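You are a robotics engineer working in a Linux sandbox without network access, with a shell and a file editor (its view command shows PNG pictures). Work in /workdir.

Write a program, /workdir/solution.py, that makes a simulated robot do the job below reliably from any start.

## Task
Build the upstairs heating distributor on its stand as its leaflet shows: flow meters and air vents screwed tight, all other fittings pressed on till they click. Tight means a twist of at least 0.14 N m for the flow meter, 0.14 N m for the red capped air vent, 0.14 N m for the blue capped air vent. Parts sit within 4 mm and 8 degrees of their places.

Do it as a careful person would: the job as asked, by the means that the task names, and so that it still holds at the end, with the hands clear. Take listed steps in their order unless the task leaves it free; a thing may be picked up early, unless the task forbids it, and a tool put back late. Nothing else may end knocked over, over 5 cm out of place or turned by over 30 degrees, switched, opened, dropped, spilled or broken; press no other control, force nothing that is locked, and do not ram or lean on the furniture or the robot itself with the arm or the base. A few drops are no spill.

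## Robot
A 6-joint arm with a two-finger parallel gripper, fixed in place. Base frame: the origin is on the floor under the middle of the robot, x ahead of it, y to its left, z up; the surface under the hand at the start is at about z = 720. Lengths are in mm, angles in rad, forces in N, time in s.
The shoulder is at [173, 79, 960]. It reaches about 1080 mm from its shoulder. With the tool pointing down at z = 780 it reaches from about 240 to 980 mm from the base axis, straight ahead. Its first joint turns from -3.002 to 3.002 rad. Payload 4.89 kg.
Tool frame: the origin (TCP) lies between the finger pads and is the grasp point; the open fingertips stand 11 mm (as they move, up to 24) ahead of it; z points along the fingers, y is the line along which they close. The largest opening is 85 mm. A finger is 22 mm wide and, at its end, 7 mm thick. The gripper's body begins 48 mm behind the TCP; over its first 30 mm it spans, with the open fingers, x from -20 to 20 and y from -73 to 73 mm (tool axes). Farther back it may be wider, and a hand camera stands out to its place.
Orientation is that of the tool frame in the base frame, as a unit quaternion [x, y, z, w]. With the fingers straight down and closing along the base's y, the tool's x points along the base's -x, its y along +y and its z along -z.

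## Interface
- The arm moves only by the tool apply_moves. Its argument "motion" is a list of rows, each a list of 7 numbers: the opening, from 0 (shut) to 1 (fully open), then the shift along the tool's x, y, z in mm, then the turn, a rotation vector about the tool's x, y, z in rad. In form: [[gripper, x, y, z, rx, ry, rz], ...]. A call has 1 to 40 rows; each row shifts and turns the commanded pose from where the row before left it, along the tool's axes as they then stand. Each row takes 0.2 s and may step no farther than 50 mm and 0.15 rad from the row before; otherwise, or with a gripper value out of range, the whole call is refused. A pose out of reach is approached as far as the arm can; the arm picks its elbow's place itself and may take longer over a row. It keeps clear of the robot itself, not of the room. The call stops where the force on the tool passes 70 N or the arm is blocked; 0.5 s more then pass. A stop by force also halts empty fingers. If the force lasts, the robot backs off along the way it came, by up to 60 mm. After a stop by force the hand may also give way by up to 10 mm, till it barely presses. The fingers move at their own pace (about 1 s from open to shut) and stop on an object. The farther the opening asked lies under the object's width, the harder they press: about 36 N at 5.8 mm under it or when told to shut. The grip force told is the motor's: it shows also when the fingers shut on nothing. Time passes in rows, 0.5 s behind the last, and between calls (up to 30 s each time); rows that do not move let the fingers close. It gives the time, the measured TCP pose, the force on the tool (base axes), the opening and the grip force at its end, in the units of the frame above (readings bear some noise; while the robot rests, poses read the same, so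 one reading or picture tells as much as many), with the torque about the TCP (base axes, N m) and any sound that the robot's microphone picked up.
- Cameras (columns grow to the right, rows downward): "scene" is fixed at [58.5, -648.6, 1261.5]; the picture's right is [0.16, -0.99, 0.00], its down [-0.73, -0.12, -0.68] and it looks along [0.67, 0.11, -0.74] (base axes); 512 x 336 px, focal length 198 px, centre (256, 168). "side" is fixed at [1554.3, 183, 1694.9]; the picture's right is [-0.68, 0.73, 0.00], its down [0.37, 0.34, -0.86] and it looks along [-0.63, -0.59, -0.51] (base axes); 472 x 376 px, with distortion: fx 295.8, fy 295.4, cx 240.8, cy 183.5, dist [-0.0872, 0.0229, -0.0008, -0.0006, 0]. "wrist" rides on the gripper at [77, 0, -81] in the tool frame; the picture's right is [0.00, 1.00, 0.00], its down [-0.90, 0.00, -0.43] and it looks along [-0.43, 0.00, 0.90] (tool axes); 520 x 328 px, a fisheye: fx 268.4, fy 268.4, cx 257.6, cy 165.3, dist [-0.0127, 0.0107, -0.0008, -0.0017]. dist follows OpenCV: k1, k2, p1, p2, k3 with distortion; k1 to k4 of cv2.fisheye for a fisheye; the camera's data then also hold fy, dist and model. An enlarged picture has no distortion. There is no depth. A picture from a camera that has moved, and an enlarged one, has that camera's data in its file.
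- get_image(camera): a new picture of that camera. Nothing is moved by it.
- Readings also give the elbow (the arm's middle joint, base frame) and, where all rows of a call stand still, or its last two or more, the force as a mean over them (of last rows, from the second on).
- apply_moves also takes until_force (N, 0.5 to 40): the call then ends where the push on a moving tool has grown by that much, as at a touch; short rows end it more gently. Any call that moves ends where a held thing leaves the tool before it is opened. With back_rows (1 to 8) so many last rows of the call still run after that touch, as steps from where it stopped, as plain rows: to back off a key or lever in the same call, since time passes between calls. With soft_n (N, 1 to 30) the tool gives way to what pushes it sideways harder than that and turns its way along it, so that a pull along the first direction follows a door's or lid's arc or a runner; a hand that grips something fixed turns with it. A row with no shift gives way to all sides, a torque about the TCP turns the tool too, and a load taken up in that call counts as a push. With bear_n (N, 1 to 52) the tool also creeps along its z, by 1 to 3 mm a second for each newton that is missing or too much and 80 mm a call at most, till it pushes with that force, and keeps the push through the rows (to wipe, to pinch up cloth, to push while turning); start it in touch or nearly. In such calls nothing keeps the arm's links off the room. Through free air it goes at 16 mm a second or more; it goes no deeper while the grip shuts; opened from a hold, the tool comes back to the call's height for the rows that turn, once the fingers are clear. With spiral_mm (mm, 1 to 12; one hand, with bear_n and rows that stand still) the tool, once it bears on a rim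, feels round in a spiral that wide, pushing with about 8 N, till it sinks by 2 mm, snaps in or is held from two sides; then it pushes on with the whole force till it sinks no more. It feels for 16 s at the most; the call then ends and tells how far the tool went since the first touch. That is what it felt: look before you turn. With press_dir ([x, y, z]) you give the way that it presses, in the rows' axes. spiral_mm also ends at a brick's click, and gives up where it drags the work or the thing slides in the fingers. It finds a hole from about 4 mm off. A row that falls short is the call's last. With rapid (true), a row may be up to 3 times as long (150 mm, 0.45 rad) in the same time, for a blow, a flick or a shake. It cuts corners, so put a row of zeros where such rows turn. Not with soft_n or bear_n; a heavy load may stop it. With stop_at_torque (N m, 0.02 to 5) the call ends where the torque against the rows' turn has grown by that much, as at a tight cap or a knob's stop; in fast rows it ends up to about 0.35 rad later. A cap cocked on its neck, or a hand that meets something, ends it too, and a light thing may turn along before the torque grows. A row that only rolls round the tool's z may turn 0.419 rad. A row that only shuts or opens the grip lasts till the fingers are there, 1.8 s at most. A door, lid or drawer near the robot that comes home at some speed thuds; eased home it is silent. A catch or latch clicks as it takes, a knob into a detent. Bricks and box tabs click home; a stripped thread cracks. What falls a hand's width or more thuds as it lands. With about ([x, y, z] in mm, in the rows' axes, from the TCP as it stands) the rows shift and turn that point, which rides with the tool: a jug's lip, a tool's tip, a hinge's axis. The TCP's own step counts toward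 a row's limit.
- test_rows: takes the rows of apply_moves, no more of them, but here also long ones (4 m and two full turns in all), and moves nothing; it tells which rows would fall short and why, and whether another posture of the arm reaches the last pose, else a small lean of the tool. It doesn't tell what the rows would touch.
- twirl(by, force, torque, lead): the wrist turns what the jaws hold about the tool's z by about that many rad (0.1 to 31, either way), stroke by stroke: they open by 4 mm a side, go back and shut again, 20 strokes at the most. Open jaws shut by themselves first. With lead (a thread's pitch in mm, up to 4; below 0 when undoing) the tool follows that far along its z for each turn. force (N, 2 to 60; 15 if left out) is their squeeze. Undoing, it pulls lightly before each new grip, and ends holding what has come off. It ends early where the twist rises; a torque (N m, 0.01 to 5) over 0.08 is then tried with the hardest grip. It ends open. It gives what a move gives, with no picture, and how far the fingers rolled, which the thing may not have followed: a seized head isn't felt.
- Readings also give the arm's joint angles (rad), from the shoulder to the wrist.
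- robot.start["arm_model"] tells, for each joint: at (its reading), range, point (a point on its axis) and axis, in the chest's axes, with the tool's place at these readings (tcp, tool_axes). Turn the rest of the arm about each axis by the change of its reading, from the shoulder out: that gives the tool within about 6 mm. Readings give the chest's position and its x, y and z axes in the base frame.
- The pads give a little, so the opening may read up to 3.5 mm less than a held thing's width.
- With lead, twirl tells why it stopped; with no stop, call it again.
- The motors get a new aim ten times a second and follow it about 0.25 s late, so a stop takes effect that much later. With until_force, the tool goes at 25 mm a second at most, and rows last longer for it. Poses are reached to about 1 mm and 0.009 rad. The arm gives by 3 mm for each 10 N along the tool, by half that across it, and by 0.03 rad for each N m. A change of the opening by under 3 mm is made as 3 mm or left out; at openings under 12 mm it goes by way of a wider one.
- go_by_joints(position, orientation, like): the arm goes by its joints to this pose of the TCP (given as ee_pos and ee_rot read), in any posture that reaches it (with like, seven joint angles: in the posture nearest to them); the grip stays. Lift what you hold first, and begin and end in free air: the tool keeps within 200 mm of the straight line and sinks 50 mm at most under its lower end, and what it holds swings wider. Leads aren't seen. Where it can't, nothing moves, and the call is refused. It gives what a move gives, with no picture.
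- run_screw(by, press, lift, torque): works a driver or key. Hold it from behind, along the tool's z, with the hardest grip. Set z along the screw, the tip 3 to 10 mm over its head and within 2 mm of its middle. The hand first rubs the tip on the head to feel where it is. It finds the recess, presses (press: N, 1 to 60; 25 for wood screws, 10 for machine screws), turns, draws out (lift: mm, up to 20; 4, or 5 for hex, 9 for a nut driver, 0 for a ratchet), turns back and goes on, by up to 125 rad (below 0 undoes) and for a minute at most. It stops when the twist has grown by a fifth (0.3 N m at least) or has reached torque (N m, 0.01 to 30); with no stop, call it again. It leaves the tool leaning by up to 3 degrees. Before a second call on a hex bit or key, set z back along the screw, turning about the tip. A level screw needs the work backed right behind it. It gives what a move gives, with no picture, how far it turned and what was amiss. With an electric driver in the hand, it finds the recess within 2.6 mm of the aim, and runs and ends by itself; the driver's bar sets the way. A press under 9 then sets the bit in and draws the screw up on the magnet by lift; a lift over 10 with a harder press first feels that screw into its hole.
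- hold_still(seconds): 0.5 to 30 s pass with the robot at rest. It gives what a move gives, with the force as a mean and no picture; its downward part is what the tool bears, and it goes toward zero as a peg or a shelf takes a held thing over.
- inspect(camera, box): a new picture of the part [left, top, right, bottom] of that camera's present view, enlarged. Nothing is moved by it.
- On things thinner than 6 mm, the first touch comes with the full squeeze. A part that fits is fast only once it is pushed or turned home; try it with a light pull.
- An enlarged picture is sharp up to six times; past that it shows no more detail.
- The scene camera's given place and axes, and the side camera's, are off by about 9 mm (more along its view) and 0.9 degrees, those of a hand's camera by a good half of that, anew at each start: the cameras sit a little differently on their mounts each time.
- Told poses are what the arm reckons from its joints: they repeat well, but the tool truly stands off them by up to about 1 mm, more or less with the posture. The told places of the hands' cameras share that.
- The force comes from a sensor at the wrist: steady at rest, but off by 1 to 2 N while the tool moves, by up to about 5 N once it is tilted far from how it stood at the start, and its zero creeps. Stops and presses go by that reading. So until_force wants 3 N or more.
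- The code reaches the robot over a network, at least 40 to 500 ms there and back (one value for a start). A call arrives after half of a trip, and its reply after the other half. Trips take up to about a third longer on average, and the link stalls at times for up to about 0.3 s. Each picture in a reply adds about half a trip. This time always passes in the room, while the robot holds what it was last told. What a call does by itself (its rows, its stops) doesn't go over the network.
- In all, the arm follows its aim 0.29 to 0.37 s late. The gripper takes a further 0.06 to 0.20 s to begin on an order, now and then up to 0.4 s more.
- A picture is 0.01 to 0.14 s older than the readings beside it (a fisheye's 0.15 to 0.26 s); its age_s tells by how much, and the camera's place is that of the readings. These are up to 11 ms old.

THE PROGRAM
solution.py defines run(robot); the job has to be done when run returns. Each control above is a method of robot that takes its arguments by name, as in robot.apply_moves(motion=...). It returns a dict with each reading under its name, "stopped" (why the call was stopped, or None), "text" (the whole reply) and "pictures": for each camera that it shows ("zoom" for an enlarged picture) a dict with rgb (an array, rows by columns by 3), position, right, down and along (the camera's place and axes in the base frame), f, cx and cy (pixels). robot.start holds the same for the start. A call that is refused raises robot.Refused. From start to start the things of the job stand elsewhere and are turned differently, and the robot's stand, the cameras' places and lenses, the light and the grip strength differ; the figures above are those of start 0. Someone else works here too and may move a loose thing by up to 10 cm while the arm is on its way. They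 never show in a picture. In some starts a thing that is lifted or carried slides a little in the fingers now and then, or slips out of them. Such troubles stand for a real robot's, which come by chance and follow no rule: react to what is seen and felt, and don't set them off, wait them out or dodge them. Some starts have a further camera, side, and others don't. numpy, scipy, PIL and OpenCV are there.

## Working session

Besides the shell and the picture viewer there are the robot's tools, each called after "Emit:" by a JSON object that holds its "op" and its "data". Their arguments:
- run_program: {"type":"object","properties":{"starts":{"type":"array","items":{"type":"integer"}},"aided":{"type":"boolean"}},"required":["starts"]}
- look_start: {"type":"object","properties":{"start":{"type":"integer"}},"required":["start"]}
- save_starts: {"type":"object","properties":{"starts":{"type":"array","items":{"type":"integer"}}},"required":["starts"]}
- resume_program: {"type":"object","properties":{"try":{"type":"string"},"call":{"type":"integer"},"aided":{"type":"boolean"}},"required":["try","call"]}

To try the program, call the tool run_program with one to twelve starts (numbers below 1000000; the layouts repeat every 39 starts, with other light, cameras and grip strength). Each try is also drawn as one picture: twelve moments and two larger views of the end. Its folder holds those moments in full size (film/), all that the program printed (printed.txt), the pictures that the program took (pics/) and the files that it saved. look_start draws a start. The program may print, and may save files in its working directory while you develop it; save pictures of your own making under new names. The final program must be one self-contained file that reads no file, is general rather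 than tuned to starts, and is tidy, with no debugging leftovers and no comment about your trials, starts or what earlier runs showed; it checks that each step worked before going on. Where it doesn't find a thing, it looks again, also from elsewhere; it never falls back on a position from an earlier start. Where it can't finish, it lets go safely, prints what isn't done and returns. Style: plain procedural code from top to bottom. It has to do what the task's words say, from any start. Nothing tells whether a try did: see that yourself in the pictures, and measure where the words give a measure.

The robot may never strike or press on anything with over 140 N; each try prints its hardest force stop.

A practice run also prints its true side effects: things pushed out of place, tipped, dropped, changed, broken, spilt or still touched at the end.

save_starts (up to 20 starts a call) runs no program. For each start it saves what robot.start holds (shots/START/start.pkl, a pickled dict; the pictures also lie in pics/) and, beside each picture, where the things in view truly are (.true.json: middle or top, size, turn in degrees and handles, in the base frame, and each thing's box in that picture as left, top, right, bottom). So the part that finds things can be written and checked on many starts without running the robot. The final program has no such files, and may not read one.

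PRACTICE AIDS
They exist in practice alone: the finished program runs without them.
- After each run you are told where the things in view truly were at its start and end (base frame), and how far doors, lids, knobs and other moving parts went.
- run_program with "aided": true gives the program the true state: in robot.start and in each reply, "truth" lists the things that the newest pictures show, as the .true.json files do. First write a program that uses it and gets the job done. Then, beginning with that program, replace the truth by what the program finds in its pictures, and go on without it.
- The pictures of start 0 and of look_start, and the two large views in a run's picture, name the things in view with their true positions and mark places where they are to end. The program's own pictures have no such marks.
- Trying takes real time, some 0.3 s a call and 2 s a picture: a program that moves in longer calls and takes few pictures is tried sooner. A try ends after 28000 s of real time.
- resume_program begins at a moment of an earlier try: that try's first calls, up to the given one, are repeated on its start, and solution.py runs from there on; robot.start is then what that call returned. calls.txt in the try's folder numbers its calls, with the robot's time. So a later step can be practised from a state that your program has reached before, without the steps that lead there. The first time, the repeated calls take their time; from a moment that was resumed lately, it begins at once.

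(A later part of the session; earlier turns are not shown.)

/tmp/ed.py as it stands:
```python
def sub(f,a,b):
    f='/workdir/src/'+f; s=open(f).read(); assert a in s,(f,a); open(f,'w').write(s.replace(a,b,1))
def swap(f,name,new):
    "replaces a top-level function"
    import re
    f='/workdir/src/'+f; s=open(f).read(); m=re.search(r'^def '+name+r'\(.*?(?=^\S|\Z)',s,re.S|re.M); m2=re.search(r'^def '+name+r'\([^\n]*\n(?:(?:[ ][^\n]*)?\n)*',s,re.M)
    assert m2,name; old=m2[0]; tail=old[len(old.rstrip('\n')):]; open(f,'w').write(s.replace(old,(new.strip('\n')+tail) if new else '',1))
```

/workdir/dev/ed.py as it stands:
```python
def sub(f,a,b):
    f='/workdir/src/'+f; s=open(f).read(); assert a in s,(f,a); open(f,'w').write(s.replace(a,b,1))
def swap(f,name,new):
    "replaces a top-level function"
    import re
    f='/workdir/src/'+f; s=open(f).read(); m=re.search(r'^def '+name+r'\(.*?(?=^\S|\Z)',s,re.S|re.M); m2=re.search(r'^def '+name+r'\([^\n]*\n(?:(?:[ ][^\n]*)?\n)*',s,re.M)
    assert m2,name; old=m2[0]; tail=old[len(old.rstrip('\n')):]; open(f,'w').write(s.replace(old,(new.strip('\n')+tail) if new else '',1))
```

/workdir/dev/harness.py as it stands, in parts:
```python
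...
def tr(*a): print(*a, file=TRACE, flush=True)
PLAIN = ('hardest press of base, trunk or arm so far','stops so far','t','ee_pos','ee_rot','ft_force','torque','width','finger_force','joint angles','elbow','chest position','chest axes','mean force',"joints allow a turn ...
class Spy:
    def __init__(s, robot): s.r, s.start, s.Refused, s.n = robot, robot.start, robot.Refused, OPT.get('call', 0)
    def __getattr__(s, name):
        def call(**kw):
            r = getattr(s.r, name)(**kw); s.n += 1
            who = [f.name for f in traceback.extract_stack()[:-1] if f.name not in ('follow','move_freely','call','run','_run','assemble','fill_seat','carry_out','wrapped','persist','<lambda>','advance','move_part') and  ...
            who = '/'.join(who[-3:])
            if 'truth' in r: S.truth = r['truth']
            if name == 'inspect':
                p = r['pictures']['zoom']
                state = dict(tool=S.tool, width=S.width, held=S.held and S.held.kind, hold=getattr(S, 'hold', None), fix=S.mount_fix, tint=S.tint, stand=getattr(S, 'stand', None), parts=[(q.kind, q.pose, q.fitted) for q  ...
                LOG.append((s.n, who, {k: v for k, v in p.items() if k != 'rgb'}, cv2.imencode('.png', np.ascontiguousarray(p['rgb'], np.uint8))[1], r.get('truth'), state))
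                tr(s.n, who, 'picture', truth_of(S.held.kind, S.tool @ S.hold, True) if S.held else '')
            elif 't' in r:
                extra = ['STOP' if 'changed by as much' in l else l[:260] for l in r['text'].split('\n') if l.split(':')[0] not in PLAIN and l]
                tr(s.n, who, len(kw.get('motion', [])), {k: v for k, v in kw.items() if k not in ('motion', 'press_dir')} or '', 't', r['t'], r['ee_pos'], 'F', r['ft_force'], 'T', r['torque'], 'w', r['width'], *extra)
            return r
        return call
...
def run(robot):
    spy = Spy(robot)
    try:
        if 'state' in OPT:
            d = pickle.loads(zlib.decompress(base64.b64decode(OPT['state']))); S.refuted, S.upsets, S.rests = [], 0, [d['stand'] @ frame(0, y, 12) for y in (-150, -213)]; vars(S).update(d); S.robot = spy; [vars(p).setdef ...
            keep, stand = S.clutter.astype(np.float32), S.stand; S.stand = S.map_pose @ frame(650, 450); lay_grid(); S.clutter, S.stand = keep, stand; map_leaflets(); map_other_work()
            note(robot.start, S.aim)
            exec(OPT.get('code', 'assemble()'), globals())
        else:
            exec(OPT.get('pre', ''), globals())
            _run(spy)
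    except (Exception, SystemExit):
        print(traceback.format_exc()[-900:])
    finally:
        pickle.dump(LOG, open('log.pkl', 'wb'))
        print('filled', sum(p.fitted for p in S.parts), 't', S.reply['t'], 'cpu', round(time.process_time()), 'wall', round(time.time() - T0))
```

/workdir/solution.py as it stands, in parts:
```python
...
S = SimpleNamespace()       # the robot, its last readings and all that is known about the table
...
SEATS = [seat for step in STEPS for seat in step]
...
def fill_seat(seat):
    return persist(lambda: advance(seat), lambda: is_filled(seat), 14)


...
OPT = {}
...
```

```bash
cd /workdir; cat dev/build.py; cat > /tmp/e.py <<'E'
import sys; sys.path.insert(0,'dev')
from ed import *
sub('../dev/harness.py','''            r = getattr(s.r, name)(**kw); s.n += 1
''','''            fell = name == 'apply_moves' and DROP and S.held and S.held.kind in DROP and len(kw) == 1 and len(kw['motion']) > 1
            if fell:
                k = DROP[S.held.kind]; DROP[S.held.kind] -= len(kw['motion']); fell = k < len(kw['motion'])
            if fell:
                del DROP[S.held.kind]; kw['motion'] = [row if i < k else [.6] + row[1:] for i, row in enumerate((kw['motion'] + [[0] * 7] * 3)[:k + 3])]
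            r = getattr(s.r, name)(**kw); s.n += 1
            if fell: r['stopped'] = 'left the tool'; tr('!!! TEST DROP', k)
''')
sub('../dev/harness.py','''class Spy:''','''DROP = {}
def bars_only(start):
    rng = np.random.default_rng(int(abs(start['ee_pos'][0]) * 10) + OPT.get('seed', 0))
    DROP.update({'flow bar': rng.integers(4, 13), 'return bar': rng.integers(4, 11)})
    globals()['assemble'] = lambda: all([fill_seat(s) for s in SEATS[:2]])
class Spy:''')
sub('../dev/harness.py','''exec(OPT.get('pre', ''), globals())''','''globals()['START'] = robot.start; exec(OPT.get('pre', ''), globals())''')
E
python /tmp/e.py; python dev/build.py 'pre=bars_only(START)'; python -c "import ast;ast.parse(open('solution.py').read())"; grep -c DONE /tmp/rake.txt; grep -c '!!\|NO MOVE' /tmp/rake.txt
```

```text
# build.py [final] [state=FILE] [pre=CODE] [code=CODE]
import sys,glob,base64,re
src=''.join(open(f).read() for f in sorted(glob.glob('/workdir/src/*.py')))
if 'final' not in sys.argv:
    opt=dict(a.split('=',1) for a in sys.argv[1:])
    if 'state' in opt:
        opt['call']=int(re.search(r'state_(\d+)',opt['state']).group(1)); opt['state']=base64.b64encode(open(opt['state'],'rb').read()).decode()
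    src+='\nOPT = '+repr(opt)+'\n'+open('/workdir/dev/harness.py').read()
compile(src,'solution.py','exec'); open('/workdir/solution.py','w').write(src); print(len(src.splitlines()),'lines')
1951 lines
38
0
```

Emit:
{"op": "run_program", "data": {"starts": [0,2,5,6,9,12,13,14,17,20,27,33], "aided": true}}

```text
start 0: the program ran to its end; ended at 313 s after 137 calls; force stops 0; side effects: none; picture: runs/038_start0/film.png
truly, at the start (base frame, mm): flow bar middle [490.0, -372.0, 750.0], turned -135.0 degrees; return bar middle [445.0, -327.0, 750.0], turned -135.0 degrees; saddle clip middle [963.0, -417.0, 731.0], turned 85.0 degrees; saddle clip middle [695.0, -262.0, 731.0], turned 60.0 degrees; saddle clip middle [807.0, -136.0, 731.0], turned 30.0 degrees; saddle clip middle [656.0, -148.0, 731.0], turned -117.0 degrees; flow meter middle [431.0, -638.0, 733.0], turned 122.0 degrees; flow meter middle [438.0, -840.0, 733.0], turned 52.0 degrees; flow meter middle [258.0, -533.0, 733.0], turned -52.0 degrees; flow meter middle [314.0, -863.0, 733.0], turned -97.0 degrees; red capped air vent middle [334.0, -771.0, 735.0], turned 165.0 degrees; blue capped air vent middle [748.0, -78.0, 735.0], turned -161.0 degrees; valve actuator middle [515.0, -713.0, 740.0], turned 95.0 degrees; valve actuator middle [229.0, -783.0, 740.0], turned -26.0 degrees; valve actuator middle [601.0, -624.0, 740.0], turned 24.0 degrees; valve actuator middle [254.0, -628.0, 740.0], turned -104.0 degrees
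truly, at the end (base frame, mm): flow bar middle [603.0, -471.0, 754.0], turned -134.0 degrees; return bar middle [445.0, -327.0, 750.0], turned -135.0 degrees; saddle clip middle [963.0, -417.0, 731.0], turned 85.0 degrees; saddle clip middle [695.0, -262.0, 731.0], turned 60.0 degrees; saddle clip middle [807.0, -136.0, 731.0], turned 30.0 degrees; saddle clip middle [656.0, -148.0, 731.0], turned -117.0 degrees; flow meter middle [431.0, -638.0, 733.0], turned 122.0 degrees; flow meter middle [438.0, -840.0, 733.0], turned 52.0 degrees; flow meter middle [258.0, -533.0, 733.0], turned -52.0 degrees; flow meter middle [314.0, -863.0, 733.0], turned -97.0 degrees; red capped air vent middle [334.0, -771.0, 735.0], turned 165.0 degrees; blue capped air vent middle [748.0, -78.0, 735.0], turned -161.0 degrees; valve actuator middle [515.0, -713.0, 740.0], turned 95.0 degrees; valve actuator middle [229.0, -783.0, 740.0], turned -26.0 degrees; valve actuator middle [601.0, -624.0, 740.0], turned 24.0 degrees; valve actuator middle [254.0, -628.0, 740.0], turned -104.0 degrees
Setback: the flow bar left the fingers.
Setback: the fingers find no way to the flow bar.
Setback: the fingers find no way to the flow bar.
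Setback: the fingers find no way to the flow bar.
Setback: the fingers find no way to the flow bar.
Setback: the fingers find no way to the flow bar.
Setback: the fingers find no way to the flow bar.
Setback: the fingers find no way to the flow bar.
Setback: the fingers find no way to the flow bar.
Setback: the fingers find no way to the flow bar.
Setback: the fingers find no way to the flow bar.
Setback: the fingers find no way to the flow bar.
Setback: the fingers find no way to the flow bar.
Setback: the fingers find no way to the return bar.
Setback: the fingers find no way to the return bar.
Setback: the fingers find no way to the return bar.
Setback: the fingers find no way to the return bar.
Setback: the fingers find no way to the return bar.
Setback: the fingers find no way to the return bar.
Setback: the fingers find no way to the return bar.
Setback: the fingers find no way to the return bar.
Setback: the fingers find no way to the return bar.
Setback: the fingers find no way to the return bar.
Setback: the fingers find no way to the return bar.
Setback: the fingers find no way to the return bar.
Setback: the fingers find no way to the return bar.
Setback: the fingers find no way to the return bar.
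Not done. Still to be put on: flow bar, return bar, clip, clip, clip, clip, blue vent, red vent, meter, meter, meter, meter, actuator, actuator, actuator, actuator, blue handle, red handle, blue dial, red dial
filled 0 t 312.7 cpu 73 wall 511

start 2: the program ran to its end; ended at 333 s after 144 calls; force stops 0; side effects: none; picture: runs/038_start2/film.png
truly, at the start (base frame, mm): flow bar middle [677.0, -512.0, 750.0], turned 45.0 degrees; return bar middle [721.0, -556.0, 750.0], turned 45.0 degrees; saddle clip middle [483.0, -740.0, 731.0], turned 17.0 degrees; saddle clip middle [448.0, -557.0, 731.0], turned -154.0 degrees; saddle clip middle [341.0, -461.0, 731.0], turned -146.0 degrees; saddle clip middle [317.0, -639.0, 731.0], turned 82.0 degrees; flow meter middle [960.0, -266.0, 733.0], turned 157.0 degrees; flow meter middle [947.0, -380.0, 733.0], turned -134.0 degrees; flow meter middle [960.0, -129.0, 733.0], turned -143.0 degrees; flow meter middle [850.0, -181.0, 733.0], turned -6.0 degrees; red capped air vent middle [646.0, -117.0, 735.0], turned 36.0 degrees; blue capped air vent middle [263.0, -552.0, 735.0], turned 82.0 degrees; valve actuator middle [758.0, -102.0, 740.0], turned -68.0 degrees; valve actuator middle [723.0, 1.0, 740.0], turned -87.0 degrees; valve actuator middle [885.0, -345.0, 740.0], turned 17.0 degrees; valve actuator middle [734.0, -235.0, 740.0], turned 126.0 degrees
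truly, at the end (base frame, mm): flow bar middle [641.0, -475.0, 741.0], turned 45.0 degrees; return bar middle [680.0, -513.0, 748.0], turned 44.0 degrees; saddle clip middle [483.0, -740.0, 731.0], turned 17.0 degrees; saddle clip middle [448.0, -557.0, 731.0], turned -154.0 degrees; saddle clip middle [341.0, -461.0, 731.0], turned -146.0 degrees; saddle clip middle [317.0, -639.0, 731.0], turned 82.0 degrees; flow meter middle [960.0, -266.0, 733.0], turned 157.0 degrees; flow meter middle [947.0, -380.0, 733.0], turned -134.0 degrees; flow meter middle [960.0, -129.0, 733.0], turned -143.0 degrees; flow meter middle [850.0, -181.0, 733.0], turned -6.0 degrees; red capped air vent middle [646.0, -117.0, 735.0], turned 36.0 degrees; blue capped air vent middle [263.0, -552.0, 735.0], turned 82.0 degrees; valve actuator middle [758.0, -102.0, 740.0], turned -68.0 degrees; valve actuator middle [723.0, 1.0, 740.0], turned -87.0 degrees; valve actuator middle [885.0, -345.0, 740.0], turned 17.0 degrees; valve actuator middle [734.0, -235.0, 740.0], turned 126.0 degrees
Setback: the flow bar left the fingers.
Setback: the fingers find no way to the flow bar.
Setback: the fingers find no way to the flow bar.
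Setback: the fingers find no way to the flow bar.
Setback: the fingers find no way to the flow bar.
Setback: the fingers find no way to the flow bar.
Setback: the fingers find no way to the flow bar.
Setback: the fingers find no way to the flow bar.
Setback: the fingers find no way to the flow bar.
Setback: the fingers find no way to the flow bar.
Setback: the fingers find no way to the flow bar.
Setback: the fingers find no way to the flow bar.
Setback: the fingers find no way to the flow bar.
Setback: the return bar left the fingers.
Setback: the fingers find no way to the return bar.
Setback: the fingers find no way to the return bar.
Setback: the fingers find no way to the return bar.
Setback: the fingers find no way to the return bar.
Setback: the fingers find no way to the return bar.
Setback: the fingers find no way to the return bar.
Setback: the fingers find no way to the return bar.
Setback: the fingers find no way to the return bar.
Setback: the fingers find no way to the return bar.
Setback: the fingers find no way to the return bar.
Setback: the fingers find no way to the return bar.
Setback: the fingers find no way to the return bar.
Not done. Still to be put on: flow bar, return bar, clip, clip, clip, clip, blue vent, red vent, meter, meter, meter, meter, actuator, actuator, actuator, actuator, blue handle, red handle, blue dial, red dial
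filled 0 t 333.1 cpu 84 wall 542

start 5: the program ran to its end; ended at 247 s after 124 calls; force stops 0; side effects: none; picture: runs/038_start5/film.png
truly, at the start (base frame, mm): flow bar middle [747.0, -371.0, 750.0], turned 45.0 degrees; return bar middle [792.0, -415.0, 750.0], turned 45.0 degrees; saddle clip middle [634.0, -621.0, 731.0], turned 113.0 degrees; saddle clip middle [228.0, -330.0, 731.0], turned -141.0 degrees; saddle clip middle [450.0, -303.0, 731.0], turned -46.0 degrees; saddle clip middle [496.0, -481.0, 731.0], turned -135.0 degrees; flow meter middle [868.0, -27.0, 733.0], turned 59.0 degrees; flow meter middle [1027.0, -77.0, 733.0], turned -43.0 degrees; flow meter middle [823.0, -98.0, 733.0], turned -137.0 degrees; flow meter middle [990.0, 17.0, 733.0], turned 126.0 degrees; red capped air vent middle [947.0, 114.0, 735.0], turned 150.0 degrees; blue capped air vent middle [529.0, -689.0, 735.0], turned 88.0 degrees; valve actuator middle [566.0, -193.0, 740.0], turned -147.0 degrees; valve actuator middle [935.0, -133.0, 740.0], turned 170.0 degrees; valve actuator middle [823.0, 125.0, 740.0], turned 84.0 degrees; valve actuator middle [663.0, 13.0, 740.0], turned 166.0 degrees
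truly, at the end (base frame, mm): flow bar middle [709.0, -331.0, 743.0], turned 45.0 degrees; return bar middle [673.0, -295.0, 767.0], turned 45.0 degrees; saddle clip middle [634.0, -621.0, 731.0], turned 113.0 degrees; saddle clip middle [228.0, -330.0, 731.0], turned -141.0 degrees; saddle clip middle [450.0, -303.0, 731.0], turned -46.0 degrees; saddle clip middle [496.0, -481.0, 731.0], turned -135.0 degrees; flow meter middle [868.0, -27.0, 733.0], turned 59.0 degrees; flow meter middle [1027.0, -77.0, 733.0], turned -43.0 degrees; flow meter middle [823.0, -98.0, 733.0], turned -137.0 degrees; flow meter middle [990.0, 17.0, 733.0], turned 126.0 degrees; red capped air vent middle [947.0, 114.0, 735.0], turned 150.0 degrees; blue capped air vent middle [529.0, -689.0, 735.0], turned 88.0 degrees; valve actuator middle [566.0, -193.0, 740.0], turned -147.0 degrees; valve actuator middle [935.0, -133.0, 740.0], turned 170.0 degrees; valve actuator middle [823.0, 125.0, 740.0], turned 84.0 degrees; valve actuator middle [663.0, 13.0, 740.0], turned 166.0 degrees
Setback: the flow bar left the fingers.
Setback: the fingers find no way to the flow bar.
Setback: the fingers find no way to the flow bar.
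Setback: the fingers find no way to the flow bar.
Setback: the fingers find no way to the flow bar.
Setback: the fingers find no way to the flow bar.
Setback: the fingers find no way to the flow bar.
Setback: the fingers find no way to the flow bar.
Setback: the fingers find no way to the flow bar.
Setback: the fingers find no way to the flow bar.
Setback: the fingers find no way to the flow bar.
Setback: the fingers find no way to the flow bar.
Setback: the fingers find no way to the flow bar.
Setback: the return bar left the fingers.
Not done. Still to be put on: flow bar, clip, clip, clip, clip, blue vent, red vent, meter, meter, meter, meter, actuator, actuator, actuator, actuator, blue handle, red handle, blue dial, red dial
filled 1 t 247.0 cpu 67 wall 499

start 6: the program ran to its end; ended at 418 s after 182 calls; force stops 0; side effects: none; picture: runs/038_start6/film.png
truly, at the start (base frame, mm): flow bar middle [641.0, -547.0, 750.0], turned 45.0 degrees; return bar middle [686.0, -592.0, 750.0], turned 45.0 degrees; saddle clip middle [425.0, -723.0, 731.0], turned 171.0 degrees; saddle clip middle [358.0, -574.0, 731.0], turned 152.0 degrees; saddle clip middle [312.0, -484.0, 731.0], turned 11.0 degrees; saddle clip middle [481.0, -759.0, 731.0], turned -50.0 degrees; flow meter middle [714.0, -251.0, 733.0], turned 105.0 degrees; flow meter middle [766.0, -319.0, 733.0], turned -50.0 degrees; flow meter middle [895.0, -366.0, 733.0], turned -52.0 degrees; flow meter middle [830.0, -248.0, 733.0], turned -33.0 degrees; red capped air vent middle [982.0, -306.0, 735.0], turned 120.0 degrees; blue capped air vent middle [252.0, -714.0, 735.0], turned 170.0 degrees; valve actuator middle [725.0, -142.0, 740.0], turned 130.0 degrees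; valve actuator middle [764.0, -25.0, 740.0], turned -2.0 degrees; valve actuator middle [645.0, -166.0, 740.0], turned 149.0 degrees; valve actuator middle [822.0, -94.0, 740.0], turned -112.0 degrees
truly, at the end (base frame, mm): flow bar middle [503.0, -409.0, 800.0], turned 45.0 degrees; return bar middle [694.0, -600.0, 753.0], turned 44.0 degrees; saddle clip middle [425.0, -723.0, 731.0], turned 171.0 degrees; saddle clip middle [358.0, -574.0, 731.0], turned 152.0 degrees; saddle clip middle [312.0, -484.0, 731.0], turned 11.0 degrees; saddle clip middle [481.0, -759.0, 731.0], turned -50.0 degrees; flow meter middle [714.0, -251.0, 733.0], turned 105.0 degrees; flow meter middle [766.0, -319.0, 733.0], turned -50.0 degrees; flow meter middle [895.0, -366.0, 733.0], turned -52.0 degrees; flow meter middle [830.0, -248.0, 733.0], turned -33.0 degrees; red capped air vent middle [982.0, -306.0, 735.0], turned 120.0 degrees; blue capped air vent middle [252.0, -714.0, 735.0], turned 170.0 degrees; valve actuator middle [725.0, -142.0, 740.0], turned 130.0 degrees; valve actuator middle [764.0, -25.0, 740.0], turned -2.0 degrees; valve actuator middle [645.0, -166.0, 740.0], turned 149.0 degrees; valve actuator middle [822.0, -94.0, 740.0], turned -112.0 degrees
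Setback: the flow bar left the fingers.
Setback: the return bar left the fingers.
Setback: the return bar left the fingers.
Not done. Still to be put on: return bar, clip, clip, clip, clip, blue vent, red vent, meter, meter, meter, meter, actuator, actuator, actuator, actuator, blue handle, red handle, blue dial, red dial
filled 1 t 418.4 cpu 76 wall 588

start 9: the program ran to its end; ended at 302 s after 136 calls; force stops 0; side effects: none; picture: runs/038_start9/film.png
truly, at the start (base frame, mm): flow bar middle [641.0, -547.0, 750.0], turned 45.0 degrees; return bar middle [686.0, -592.0, 750.0], turned 45.0 degrees; saddle clip middle [324.0, -506.0, 731.0], turned -140.0 degrees; saddle clip middle [410.0, -813.0, 731.0], turned 48.0 degrees; saddle clip middle [378.0, -422.0, 731.0], turned -163.0 degrees; saddle clip middle [342.0, -721.0, 731.0], turned 68.0 degrees; flow meter middle [966.0, -283.0, 733.0], turned 103.0 degrees; flow meter middle [928.0, -360.0, 733.0], turned 125.0 degrees; flow meter middle [783.0, -347.0, 733.0], turned -172.0 degrees; flow meter middle [591.0, -208.0, 733.0], turned -172.0 degrees; red capped air vent middle [847.0, -161.0, 735.0], turned 77.0 degrees; blue capped air vent middle [426.0, -705.0, 735.0], turned -33.0 degrees; valve actuator middle [764.0, -229.0, 740.0], turned -127.0 degrees; valve actuator middle [846.0, -286.0, 740.0], turned 79.0 degrees; valve actuator middle [725.0, -125.0, 740.0], turned -91.0 degrees; valve actuator middle [773.0, -59.0, 740.0], turned -129.0 degrees
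truly, at the end (base frame, mm): flow bar middle [606.0, -511.0, 741.0], turned 45.0 degrees; return bar middle [686.0, -592.0, 750.0], turned 45.0 degrees; saddle clip middle [324.0, -506.0, 731.0], turned -140.0 degrees; saddle clip middle [410.0, -813.0, 731.0], turned 48.0 degrees; saddle clip middle [378.0, -422.0, 731.0], turned -163.0 degrees; saddle clip middle [342.0, -721.0, 731.0], turned 68.0 degrees; flow meter middle [966.0, -283.0, 733.0], turned 103.0 degrees; flow meter middle [928.0, -360.0, 733.0], turned 125.0 degrees; flow meter middle [783.0, -347.0, 733.0], turned -172.0 degrees; flow meter middle [591.0, -208.0, 733.0], turned -172.0 degrees; red capped air vent middle [847.0, -161.0, 735.0], turned 77.0 degrees; blue capped air vent middle [426.0, -705.0, 735.0], turned -33.0 degrees; valve actuator middle [764.0, -229.0, 740.0], turned -127.0 degrees; valve actuator middle [846.0, -286.0, 740.0], turned 79.0 degrees; valve actuator middle [725.0, -125.0, 740.0], turned -91.0 degrees; valve actuator middle [773.0, -59.0, 740.0], turned -129.0 degrees
Setback: the flow bar left the fingers.
Setback: the fingers find no way to the flow bar.
Setback: the fingers find no way to the flow bar.
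Setback: the fingers find no way to the flow bar.
Setback: the fingers find no way to the flow bar.
Setback: the fingers find no way to the flow bar.
Setback: the fingers find no way to the flow bar.
Setback: the fingers find no way to the flow bar.
Setback: the fingers find no way to the flow bar.
Setback: the fingers find no way to the flow bar.
Setback: the fingers find no way to the flow bar.
Setback: the fingers find no way to the flow bar.
Setback: the fingers find no way to the flow bar.
Setback: the fingers find no way to the return bar.
Setback: the fingers find no way to the return bar.
Setback: the fingers find no way to the return bar.
Setback: the fingers find no way to the return bar.
Setback: the fingers find no way to the return bar.
Setback: the fingers find no way to the return bar.
Setback: the fingers find no way to the return bar.
Setback: the fingers find no way to the return bar.
Setback: the fingers find no way to the return bar.
Setback: the fingers find no way to the return bar.
Setback: the fingers find no way to the return bar.
Setback: the fingers find no way to the return bar.
Setback: the fingers find no way to the return bar.
Setback: the fingers find no way to the return bar.
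Not done. Still to be put on: flow bar, return bar, clip, clip, clip, clip, blue vent, red vent, meter, meter, meter, meter, actuator, actuator, actuator, actuator, blue handle, red handle, blue dial, red dial
filled 0 t 302.0 cpu 86 wall 497

start 12: the program ran to its end; ended at 627 s after 332 calls; force stops 0; side effects: none; picture: runs/038_start12/film.png
truly, at the start (base frame, mm): flow bar middle [712.0, -406.0, 750.0], turned 45.0 degrees; return bar middle [757.0, -450.0, 750.0], turned 45.0 degrees; saddle clip middle [394.0, -494.0, 731.0], turned 127.0 degrees; saddle clip middle [456.0, -419.0, 731.0], turned -26.0 degrees; saddle clip middle [677.0, -361.0, 731.0], turned 144.0 degrees; saddle clip middle [289.0, -307.0, 731.0], turned 73.0 degrees; flow meter middle [647.0, -119.0, 733.0], turned 28.0 degrees; flow meter middle [951.0, -98.0, 733.0], turned 126.0 degrees; flow meter middle [859.0, 2.0, 733.0], turned 67.0 degrees; flow meter middle [1018.0, -229.0, 733.0], turned 104.0 degrees; red capped air vent middle [767.0, -37.0, 735.0], turned -155.0 degrees; blue capped air vent middle [520.0, -726.0, 735.0], turned 164.0 degrees; valve actuator middle [971.0, -304.0, 740.0], turned 130.0 degrees; valve actuator middle [920.0, -257.0, 740.0], turned -155.0 degrees; valve actuator middle [879.0, -151.0, 740.0], turned 164.0 degrees; valve actuator middle [799.0, 99.0, 740.0], turned -6.0 degrees
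truly, at the end (base frame, mm): flow bar middle [573.0, -267.0, 815.0], turned 45.0 degrees; return bar middle [757.0, -450.0, 750.0], turned 45.0 degrees; saddle clip middle [394.0, -494.0, 731.0], turned 127.0 degrees; saddle clip middle [456.0, -419.0, 731.0], turned -26.0 degrees; saddle clip middle [714.0, -390.0, 731.0], turned 150.0 degrees; saddle clip middle [289.0, -307.0, 731.0], turned 73.0 degrees; flow meter middle [647.0, -119.0, 733.0], turned 28.0 degrees; flow meter middle [951.0, -98.0, 733.0], turned 126.0 degrees; flow meter middle [859.0, 2.0, 733.0], turned 67.0 degrees; flow meter middle [1018.0, -229.0, 733.0], turned 104.0 degrees; red capped air vent middle [767.0, -37.0, 735.0], turned -155.0 degrees; blue capped air vent middle [520.0, -726.0, 735.0], turned 164.0 degrees; valve actuator middle [971.0, -304.0, 740.0], turned 130.0 degrees; valve actuator middle [920.0, -257.0, 740.0], turned -155.0 degrees; valve actuator middle [879.0, -151.0, 740.0], turned 164.0 degrees; valve actuator middle [799.0, 99.0, 740.0], turned -6.0 degrees
Setback: the flow bar left the fingers.
Setback: the fingers did not shut on the flow bar as they should.
Setback: the fingers did not shut on the flow bar as they should.
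Setback: the fingers did not shut on the flow bar as they should.
Setback: the fingers did not shut on the flow bar as they should.
Setback: the fingers did not shut on the flow bar as they should.
Setback: the fingers did not shut on the flow bar as they should.
Not done. Still to be put on: flow bar, return bar, clip, clip, clip, clip, blue vent, red vent, meter, meter, meter, meter, actuator, actuator, actuator, actuator, blue handle, red handle, blue dial, red dial
filled 0 t 627.1 cpu 110 wall 789

start 13: the program ran to its end; ended at 255 s after 136 calls; force stops 0; side effects: none; picture: runs/038_start13/film.png
truly, at the start (base frame, mm): flow bar middle [747.0, -441.0, 750.0], turned 45.0 degrees; return bar middle [792.0, -486.0, 750.0], turned 45.0 degrees; saddle clip middle [553.0, -531.0, 731.0], turned -147.0 degrees; saddle clip middle [487.0, -602.0, 731.0], turned 48.0 degrees; saddle clip middle [510.0, -455.0, 731.0], turned -90.0 degrees; saddle clip middle [436.0, -377.0, 731.0], turned -166.0 degrees; flow meter middle [801.0, -27.0, 733.0], turned 147.0 degrees; flow meter middle [826.0, -169.0, 733.0], turned 88.0 degrees; flow meter middle [850.0, -99.0, 733.0], turned -178.0 degrees; flow meter middle [863.0, -235.0, 733.0], turned -116.0 degrees; red capped air vent middle [893.0, 21.0, 735.0], turned -69.0 degrees; blue capped air vent middle [654.0, -700.0, 735.0], turned 153.0 degrees; valve actuator middle [1022.0, -236.0, 740.0], turned 52.0 degrees; valve actuator middle [970.0, -300.0, 740.0], turned 58.0 degrees; valve actuator middle [997.0, -50.0, 740.0], turned 69.0 degrees; valve actuator middle [1089.0, -176.0, 740.0], turned -93.0 degrees
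truly, at the end (base frame, mm): flow bar middle [643.0, -338.0, 761.0], turned 45.0 degrees; return bar middle [792.0, -486.0, 750.0], turned 45.0 degrees; saddle clip middle [553.0, -531.0, 731.0], turned -147.0 degrees; saddle clip middle [487.0, -602.0, 731.0], turned 48.0 degrees; saddle clip middle [514.0, -459.0, 731.0], turned -93.0 degrees; saddle clip middle [436.0, -377.0, 731.0], turned -166.0 degrees; flow meter middle [801.0, -27.0, 733.0], turned 147.0 degrees; flow meter middle [826.0, -169.0, 733.0], turned 88.0 degrees; flow meter middle [850.0, -99.0, 733.0], turned -178.0 degrees; flow meter middle [863.0, -235.0, 733.0], turned -116.0 degrees; red capped air vent middle [893.0, 21.0, 735.0], turned -69.0 degrees; blue capped air vent middle [654.0, -700.0, 735.0], turned 153.0 degrees; valve actuator middle [1022.0, -236.0, 740.0], turned 52.0 degrees; valve actuator middle [970.0, -300.0, 740.0], turned 58.0 degrees; valve actuator middle [997.0, -50.0, 740.0], turned 69.0 degrees; valve actuator middle [1089.0, -176.0, 740.0], turned -93.0 degrees
Setback: the flow bar left the fingers.
Setback: the fingers find no way to the flow bar.
Setback: the fingers find no way to the flow bar.
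Setback: the fingers find no way to the flow bar.
Setback: the fingers find no way to the flow bar.
Setback: the fingers find no way to the flow bar.
Setback: the fingers find no way to the flow bar.
Setback: the fingers find no way to the flow bar.
Setback: the fingers find no way to the flow bar.
Setback: the fingers find no way to the flow bar.
Setback: the fingers find no way to the flow bar.
Setback: the fingers find no way to the flow bar.
Setback: the fingers find no way to the flow bar.
Setback: the fingers find no way to the return bar.
Setback: the fingers find no way to the return bar.
Setback: the fingers find no way to the return bar.
Setback: the fingers find no way to the return bar.
Setback: the fingers find no way to the return bar.
Setback: the fingers find no way to the return bar.
Setback: the fingers find no way to the return bar.
Setback: the fingers find no way to the return bar.
Setback: the fingers find no way to the return bar.
Setback: the fingers find no way to the return bar.
Setback: the fingers find no way to the return bar.
Setback: the fingers find no way to the return bar.
Setback: the fingers find no way to the return bar.
Setback: the fingers find no way to the return bar.
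Not done. Still to be put on: flow bar, return bar, clip, clip, clip, clip, blue vent, red vent, meter, meter, meter, meter, actuator, actuator, actuator, actuator, blue handle, red handle, blue dial, red dial
filled 0 t 254.7 cpu 72 wall 488

start 14: the program ran to its end; ended at 350 s after 152 calls; force stops 0; side effects: none; picture: runs/038_start14/film.png
truly, at the start (base frame, mm): flow bar middle [712.0, -406.0, 750.0], turned 45.0 degrees; return bar middle [757.0, -450.0, 750.0], turned 45.0 degrees; saddle clip middle [644.0, -391.0, 731.0], turned 139.0 degrees; saddle clip middle [417.0, -567.0, 731.0], turned -172.0 degrees; saddle clip middle [424.0, -690.0, 731.0], turned 18.0 degrees; saddle clip middle [449.0, -287.0, 731.0], turned 148.0 degrees; flow meter middle [656.0, -62.0, 733.0], turned -160.0 degrees; flow meter middle [740.0, 0.0, 733.0], turned -35.0 degrees; flow meter middle [1018.0, -138.0, 733.0], turned 69.0 degrees; flow meter middle [837.0, -70.0, 733.0], turned -132.0 degrees; red capped air vent middle [997.0, -62.0, 735.0], turned 137.0 degrees; blue capped air vent middle [352.0, -377.0, 735.0], turned 55.0 degrees; valve actuator middle [682.0, 56.0, 740.0], turned -128.0 degrees; valve actuator middle [959.0, -259.0, 740.0], turned 149.0 degrees; valve actuator middle [962.0, 24.0, 740.0], turned -20.0 degrees; valve actuator middle [871.0, -118.0, 740.0], turned 34.0 degrees
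truly, at the end (base frame, mm): flow bar middle [575.0, -267.0, 800.0], turned 45.0 degrees; return bar middle [638.0, -331.0, 767.0], turned 45.0 degrees; saddle clip middle [644.0, -391.0, 731.0], turned 139.0 degrees; saddle clip middle [417.0, -567.0, 731.0], turned -172.0 degrees; saddle clip middle [424.0, -690.0, 731.0], turned 18.0 degrees; saddle clip middle [449.0, -287.0, 731.0], turned 148.0 degrees; flow meter middle [656.0, -62.0, 733.0], turned -160.0 degrees; flow meter middle [740.0, 0.0, 733.0], turned -35.0 degrees; flow meter middle [1018.0, -138.0, 733.0], turned 69.0 degrees; flow meter middle [837.0, -70.0, 733.0], turned -132.0 degrees; red capped air vent middle [997.0, -62.0, 735.0], turned 137.0 degrees; blue capped air vent middle [352.0, -377.0, 735.0], turned 55.0 degrees; valve actuator middle [682.0, 56.0, 740.0], turned -128.0 degrees; valve actuator middle [959.0, -259.0, 740.0], turned 149.0 degrees; valve actuator middle [962.0, 24.0, 740.0], turned -20.0 degrees; valve actuator middle [871.0, -118.0, 740.0], turned 34.0 degrees
Setback: the flow bar left the fingers.
Setback: the return bar left the fingers.
filled 2 t 349.5 cpu 64 wall 513

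start 17: the program ran to its end; ended at 308 s after 136 calls; force stops 0; side effects: none; picture: runs/038_start17/film.png
truly, at the start (base frame, mm): flow bar middle [712.0, -547.0, 750.0], turned 45.0 degrees; return bar middle [757.0, -592.0, 750.0], turned 45.0 degrees; saddle clip middle [404.0, -484.0, 731.0], turned -59.0 degrees; saddle clip middle [460.0, -413.0, 731.0], turned 167.0 degrees; saddle clip middle [498.0, -770.0, 731.0], turned 114.0 degrees; saddle clip middle [392.0, -562.0, 731.0], turned 53.0 degrees; flow meter middle [873.0, -546.0, 733.0], turned 161.0 degrees; flow meter middle [598.0, -315.0, 733.0], turned 32.0 degrees; flow meter middle [812.0, -244.0, 733.0], turned 25.0 degrees; flow meter middle [888.0, -308.0, 733.0], turned -2.0 degrees; red capped air vent middle [907.0, -224.0, 735.0], turned -21.0 degrees; blue capped air vent middle [282.0, -671.0, 735.0], turned 112.0 degrees; valve actuator middle [774.0, -82.0, 740.0], turned 173.0 degrees; valve actuator middle [713.0, -160.0, 740.0], turned 27.0 degrees; valve actuator middle [1014.0, -380.0, 740.0], turned 42.0 degrees; valve actuator middle [1051.0, -292.0, 740.0], turned -68.0 degrees
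truly, at the end (base frame, mm): flow bar middle [706.0, -541.0, 751.0], turned 47.0 degrees; return bar middle [757.0, -592.0, 750.0], turned 45.0 degrees; saddle clip middle [404.0, -484.0, 731.0], turned -59.0 degrees; saddle clip middle [460.0, -413.0, 731.0], turned 167.0 degrees; saddle clip middle [498.0, -770.0, 731.0], turned 114.0 degrees; saddle clip middle [392.0, -562.0, 731.0], turned 53.0 degrees; flow meter middle [873.0, -546.0, 733.0], turned 161.0 degrees; flow meter middle [598.0, -315.0, 733.0], turned 32.0 degrees; flow meter middle [812.0, -244.0, 733.0], turned 25.0 degrees; flow meter middle [888.0, -308.0, 733.0], turned -2.0 degrees; red capped air vent middle [907.0, -224.0, 735.0], turned -21.0 degrees; blue capped air vent middle [282.0, -671.0, 735.0], turned 112.0 degrees; valve actuator middle [774.0, -82.0, 740.0], turned 173.0 degrees; valve actuator middle [713.0, -160.0, 740.0], turned 27.0 degrees; valve actuator middle [1014.0, -380.0, 740.0], turned 42.0 degrees; valve actuator middle [1051.0, -292.0, 740.0], turned -68.0 degrees
Setback: the flow bar left the fingers.
Setback: the fingers find no way to the flow bar.
Setback: the fingers find no way to the flow bar.
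Setback: the fingers find no way to the flow bar.
Setback: the fingers find no way to the flow bar.
Setback: the fingers find no way to the flow bar.
Setback: the fingers find no way to the flow bar.
Setback: the fingers find no way to the flow bar.
Setback: the fingers find no way to the flow bar.
Setback: the fingers find no way to the flow bar.
Setback: the fingers find no way to the flow bar.
Setback: the fingers find no way to the flow bar.
Setback: the fingers find no way to the flow bar.
Setback: the fingers find no way to the return bar.
Setback: the fingers find no way to the return bar.
Setback: the fingers find no way to the return bar.
Setback: the fingers find no way to the return bar.
Setback: the fingers find no way to the return bar.
Setback: the fingers find no way to the return bar.
Setback: the fingers find no way to the return bar.
Setback: the fingers find no way to the return bar.
Setback: the fingers find no way to the return bar.
Setback: the fingers find no way to the return bar.
Setback: the fingers find no way to the return bar.
Setback: the fingers find no way to the return bar.
Setback: the fingers find no way to the return bar.
Setback: the fingers find no way to the return bar.
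Not done. Still to be put on: flow bar, return bar, clip, clip, clip, clip, blue vent, red vent, meter, meter, meter, meter, actuator, actuator, actuator, actuator, blue handle, red handle, blue dial, red dial
filled 0 t 307.6 cpu 82 wall 553

start 20: the program ran to its end; ended at 423 s after 207 calls; force stops 0; side effects: none; picture: runs/038_start20/film.png
truly, at the start (base frame, mm): flow bar middle [748.0, -512.0, 750.0], turned 45.0 degrees; return bar middle [792.0, -556.0, 750.0], turned 45.0 degrees; saddle clip middle [441.0, -747.0, 731.0], turned -49.0 degrees; saddle clip middle [457.0, -553.0, 731.0], turned 162.0 degrees; saddle clip middle [577.0, -594.0, 731.0], turned 95.0 degrees; saddle clip middle [592.0, -757.0, 731.0], turned -85.0 degrees; flow meter middle [899.0, -283.0, 733.0], turned 100.0 degrees; flow meter middle [743.0, -69.0, 733.0], turned 80.0 degrees; flow meter middle [893.0, -94.0, 733.0], turned -175.0 degrees; flow meter middle [1021.0, -410.0, 733.0], turned -53.0 degrees; red capped air vent middle [1017.0, -294.0, 735.0], turned -146.0 degrees; blue capped air vent middle [504.0, -783.0, 735.0], turned -62.0 degrees; valve actuator middle [771.0, -152.0, 740.0], turned 34.0 degrees; valve actuator middle [815.0, 12.0, 740.0], turned -20.0 degrees; valve actuator middle [1002.0, -104.0, 740.0], turned -81.0 degrees; valve actuator middle [1043.0, -194.0, 740.0], turned -12.0 degrees
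truly, at the end (base frame, mm): flow bar middle [789.0, -553.0, 750.0], turned 45.0 degrees; return bar middle [673.0, -436.0, 767.0], turned 45.0 degrees; saddle clip middle [441.0, -747.0, 731.0], turned -49.0 degrees; saddle clip middle [457.0, -553.0, 731.0], turned 162.0 degrees; saddle clip middle [577.0, -594.0, 731.0], turned 95.0 degrees; saddle clip middle [592.0, -757.0, 731.0], turned -85.0 degrees; flow meter middle [899.0, -283.0, 733.0], turned 100.0 degrees; flow meter middle [743.0, -69.0, 733.0], turned 80.0 degrees; flow meter middle [893.0, -94.0, 733.0], turned -175.0 degrees; flow meter middle [1021.0, -410.0, 733.0], turned -53.0 degrees; red capped air vent middle [1017.0, -294.0, 735.0], turned -146.0 degrees; blue capped air vent middle [504.0, -783.0, 735.0], turned -62.0 degrees; valve actuator middle [771.0, -152.0, 740.0], turned 34.0 degrees; valve actuator middle [815.0, 12.0, 740.0], turned -20.0 degrees; valve actuator middle [1002.0, -104.0, 740.0], turned -81.0 degrees; valve actuator middle [1043.0, -194.0, 740.0], turned -12.0 degrees
Setback: the flow bar left the fingers.
Setback: the fingers did not shut on the flow bar as they should.
Setback: the fingers did not shut on the flow bar as they should.
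Setback: the fingers did not shut on the flow bar as they should.
Setback: the fingers did not shut on the flow bar as they should.
Setback: the fingers did not shut on the flow bar as they should.
Setback: the fingers did not shut on the flow bar as they should.
Setback: the return bar left the fingers.
Setback: the return bar left the fingers.
Not done. Still to be put on: flow bar, clip, clip, clip, clip, blue vent, red vent, meter, meter, meter, meter, actuator, actuator, actuator, actuator, blue handle, red handle, blue dial, red dial
filled 1 t 423.1 cpu 83 wall 616

start 27: the program ran to its end; ended at 274 s after 111 calls; force stops 0; side effects: none; picture: runs/038_start27/film.png
truly, at the start (base frame, mm): flow bar middle [641.0, -476.0, 750.0], turned 45.0 degrees; return bar middle [686.0, -521.0, 750.0], turned 45.0 degrees; saddle clip middle [356.0, -756.0, 731.0], turned -129.0 degrees; saddle clip middle [415.0, -522.0, 731.0], turned 65.0 degrees; saddle clip middle [508.0, -711.0, 731.0], turned 152.0 degrees; saddle clip middle [407.0, -704.0, 731.0], turned -107.0 degrees; flow meter middle [819.0, -220.0, 733.0], turned -85.0 degrees; flow meter middle [462.0, -278.0, 733.0], turned -178.0 degrees; flow meter middle [796.0, -501.0, 733.0], turned -67.0 degrees; flow meter middle [855.0, -160.0, 733.0], turned 154.0 degrees; red capped air vent middle [699.0, -171.0, 735.0], turned -54.0 degrees; blue capped air vent middle [167.0, -514.0, 735.0], turned -159.0 degrees; valve actuator middle [818.0, -30.0, 740.0], turned -40.0 degrees; valve actuator middle [663.0, -14.0, 740.0], turned 115.0 degrees; valve actuator middle [859.0, -338.0, 740.0], turned -55.0 degrees; valve actuator middle [741.0, -88.0, 740.0], turned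 -144.0 degrees
truly, at the end (base frame, mm): flow bar middle [503.0, -339.0, 800.0], turned 45.0 degrees; return bar middle [567.0, -402.0, 767.0], turned 45.0 degrees; saddle clip middle [356.0, -756.0, 731.0], turned -129.0 degrees; saddle clip middle [415.0, -522.0, 731.0], turned 65.0 degrees; saddle clip middle [508.0, -711.0, 731.0], turned 152.0 degrees; saddle clip middle [407.0, -704.0, 731.0], turned -107.0 degrees; flow meter middle [819.0, -220.0, 733.0], turned -85.0 degrees; flow meter middle [462.0, -278.0, 733.0], turned -178.0 degrees; flow meter middle [796.0, -501.0, 733.0], turned -67.0 degrees; flow meter middle [855.0, -160.0, 733.0], turned 154.0 degrees; red capped air vent middle [699.0, -171.0, 735.0], turned -54.0 degrees; blue capped air vent middle [167.0, -514.0, 735.0], turned -159.0 degrees; valve actuator middle [818.0, -30.0, 740.0], turned -40.0 degrees; valve actuator middle [663.0, -14.0, 740.0], turned 115.0 degrees; valve actuator middle [859.0, -338.0, 740.0], turned -55.0 degrees; valve actuator middle [741.0, -88.0, 740.0], turned -144.0 degrees
Setback: the flow bar left the fingers.
Setback: the return bar left the fingers.
filled 2 t 273.6 cpu 64 wall 501

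start 33: the program ran to its end; ended at 335 s after 155 calls; force stops 0; side effects: none; picture: runs/038_start33/film.png
truly, at the start (base frame, mm): flow bar middle [609.0, -16.0, 750.0], turned -90.0 degrees; return bar middle [546.0, -16.0, 750.0], turned -90.0 degrees; saddle clip middle [661.0, 222.0, 731.0], turned 11.0 degrees; saddle clip middle [881.0, 10.0, 731.0], turned 168.0 degrees; saddle clip middle [785.0, 363.0, 731.0], turned -120.0 degrees; saddle clip middle [534.0, 366.0, 731.0], turned 75.0 degrees; flow meter middle [556.0, -378.0, 733.0], turned -39.0 degrees; flow meter middle [594.0, -291.0, 733.0], turned 124.0 degrees; flow meter middle [569.0, -449.0, 733.0], turned 32.0 degrees; flow meter middle [953.0, -329.0, 733.0], turned -120.0 degrees; red capped air vent middle [870.0, -171.0, 735.0], turned -119.0 degrees; blue capped air vent middle [488.0, 103.0, 735.0], turned -7.0 degrees; valve actuator middle [745.0, -299.0, 740.0], turned -55.0 degrees; valve actuator middle [668.0, -364.0, 740.0], turned -84.0 degrees; valve actuator middle [795.0, -386.0, 740.0], turned 7.0 degrees; valve actuator middle [751.0, -481.0, 740.0], turned -30.0 degrees
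truly, at the end (base frame, mm): flow bar middle [616.0, -17.0, 754.0], turned -91.0 degrees; return bar middle [716.0, -17.0, 767.0], turned -90.0 degrees; saddle clip middle [661.0, 222.0, 731.0], turned 11.0 degrees; saddle clip middle [881.0, 10.0, 731.0], turned 168.0 degrees; saddle clip middle [785.0, 363.0, 731.0], turned -120.0 degrees; saddle clip middle [534.0, 366.0, 731.0], turned 75.0 degrees; flow meter middle [556.0, -378.0, 733.0], turned -39.0 degrees; flow meter middle [594.0, -291.0, 733.0], turned 124.0 degrees; flow meter middle [569.0, -449.0, 733.0], turned 32.0 degrees; flow meter middle [953.0, -329.0, 733.0], turned -120.0 degrees; red capped air vent middle [870.0, -171.0, 735.0], turned -119.0 degrees; blue capped air vent middle [488.0, 103.0, 735.0], turned -7.0 degrees; valve actuator middle [745.0, -299.0, 740.0], turned -55.0 degrees; valve actuator middle [668.0, -364.0, 740.0], turned -84.0 degrees; valve actuator middle [795.0, -386.0, 740.0], turned 7.0 degrees; valve actuator middle [751.0, -481.0, 740.0], turned -30.0 degrees
Setback: the flow bar left the fingers.
Setback: the fingers did not shut on the flow bar as they should.
Setback: the fingers find no way to the flow bar.
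Setback: the fingers find no way to the flow bar.
Setback: the fingers find no way to the flow bar.
Setback: the fingers find no way to the flow bar.
Setback: the fingers find no way to the flow bar.
Setback: the fingers find no way to the flow bar.
Setback: the fingers find no way to the flow bar.
Setback: the fingers find no way to the flow bar.
Setback: the return bar left the fingers.
Setback: the fingers did not shut on the return bar as they should.
Not done. Still to be put on: flow bar, clip, clip, clip, clip, blue vent, red vent, meter, meter, meter, meter, actuator, actuator, actuator, actuator, blue handle, red handle, blue dial, red dial
filled 1 t 334.5 cpu 71 wall 554
```

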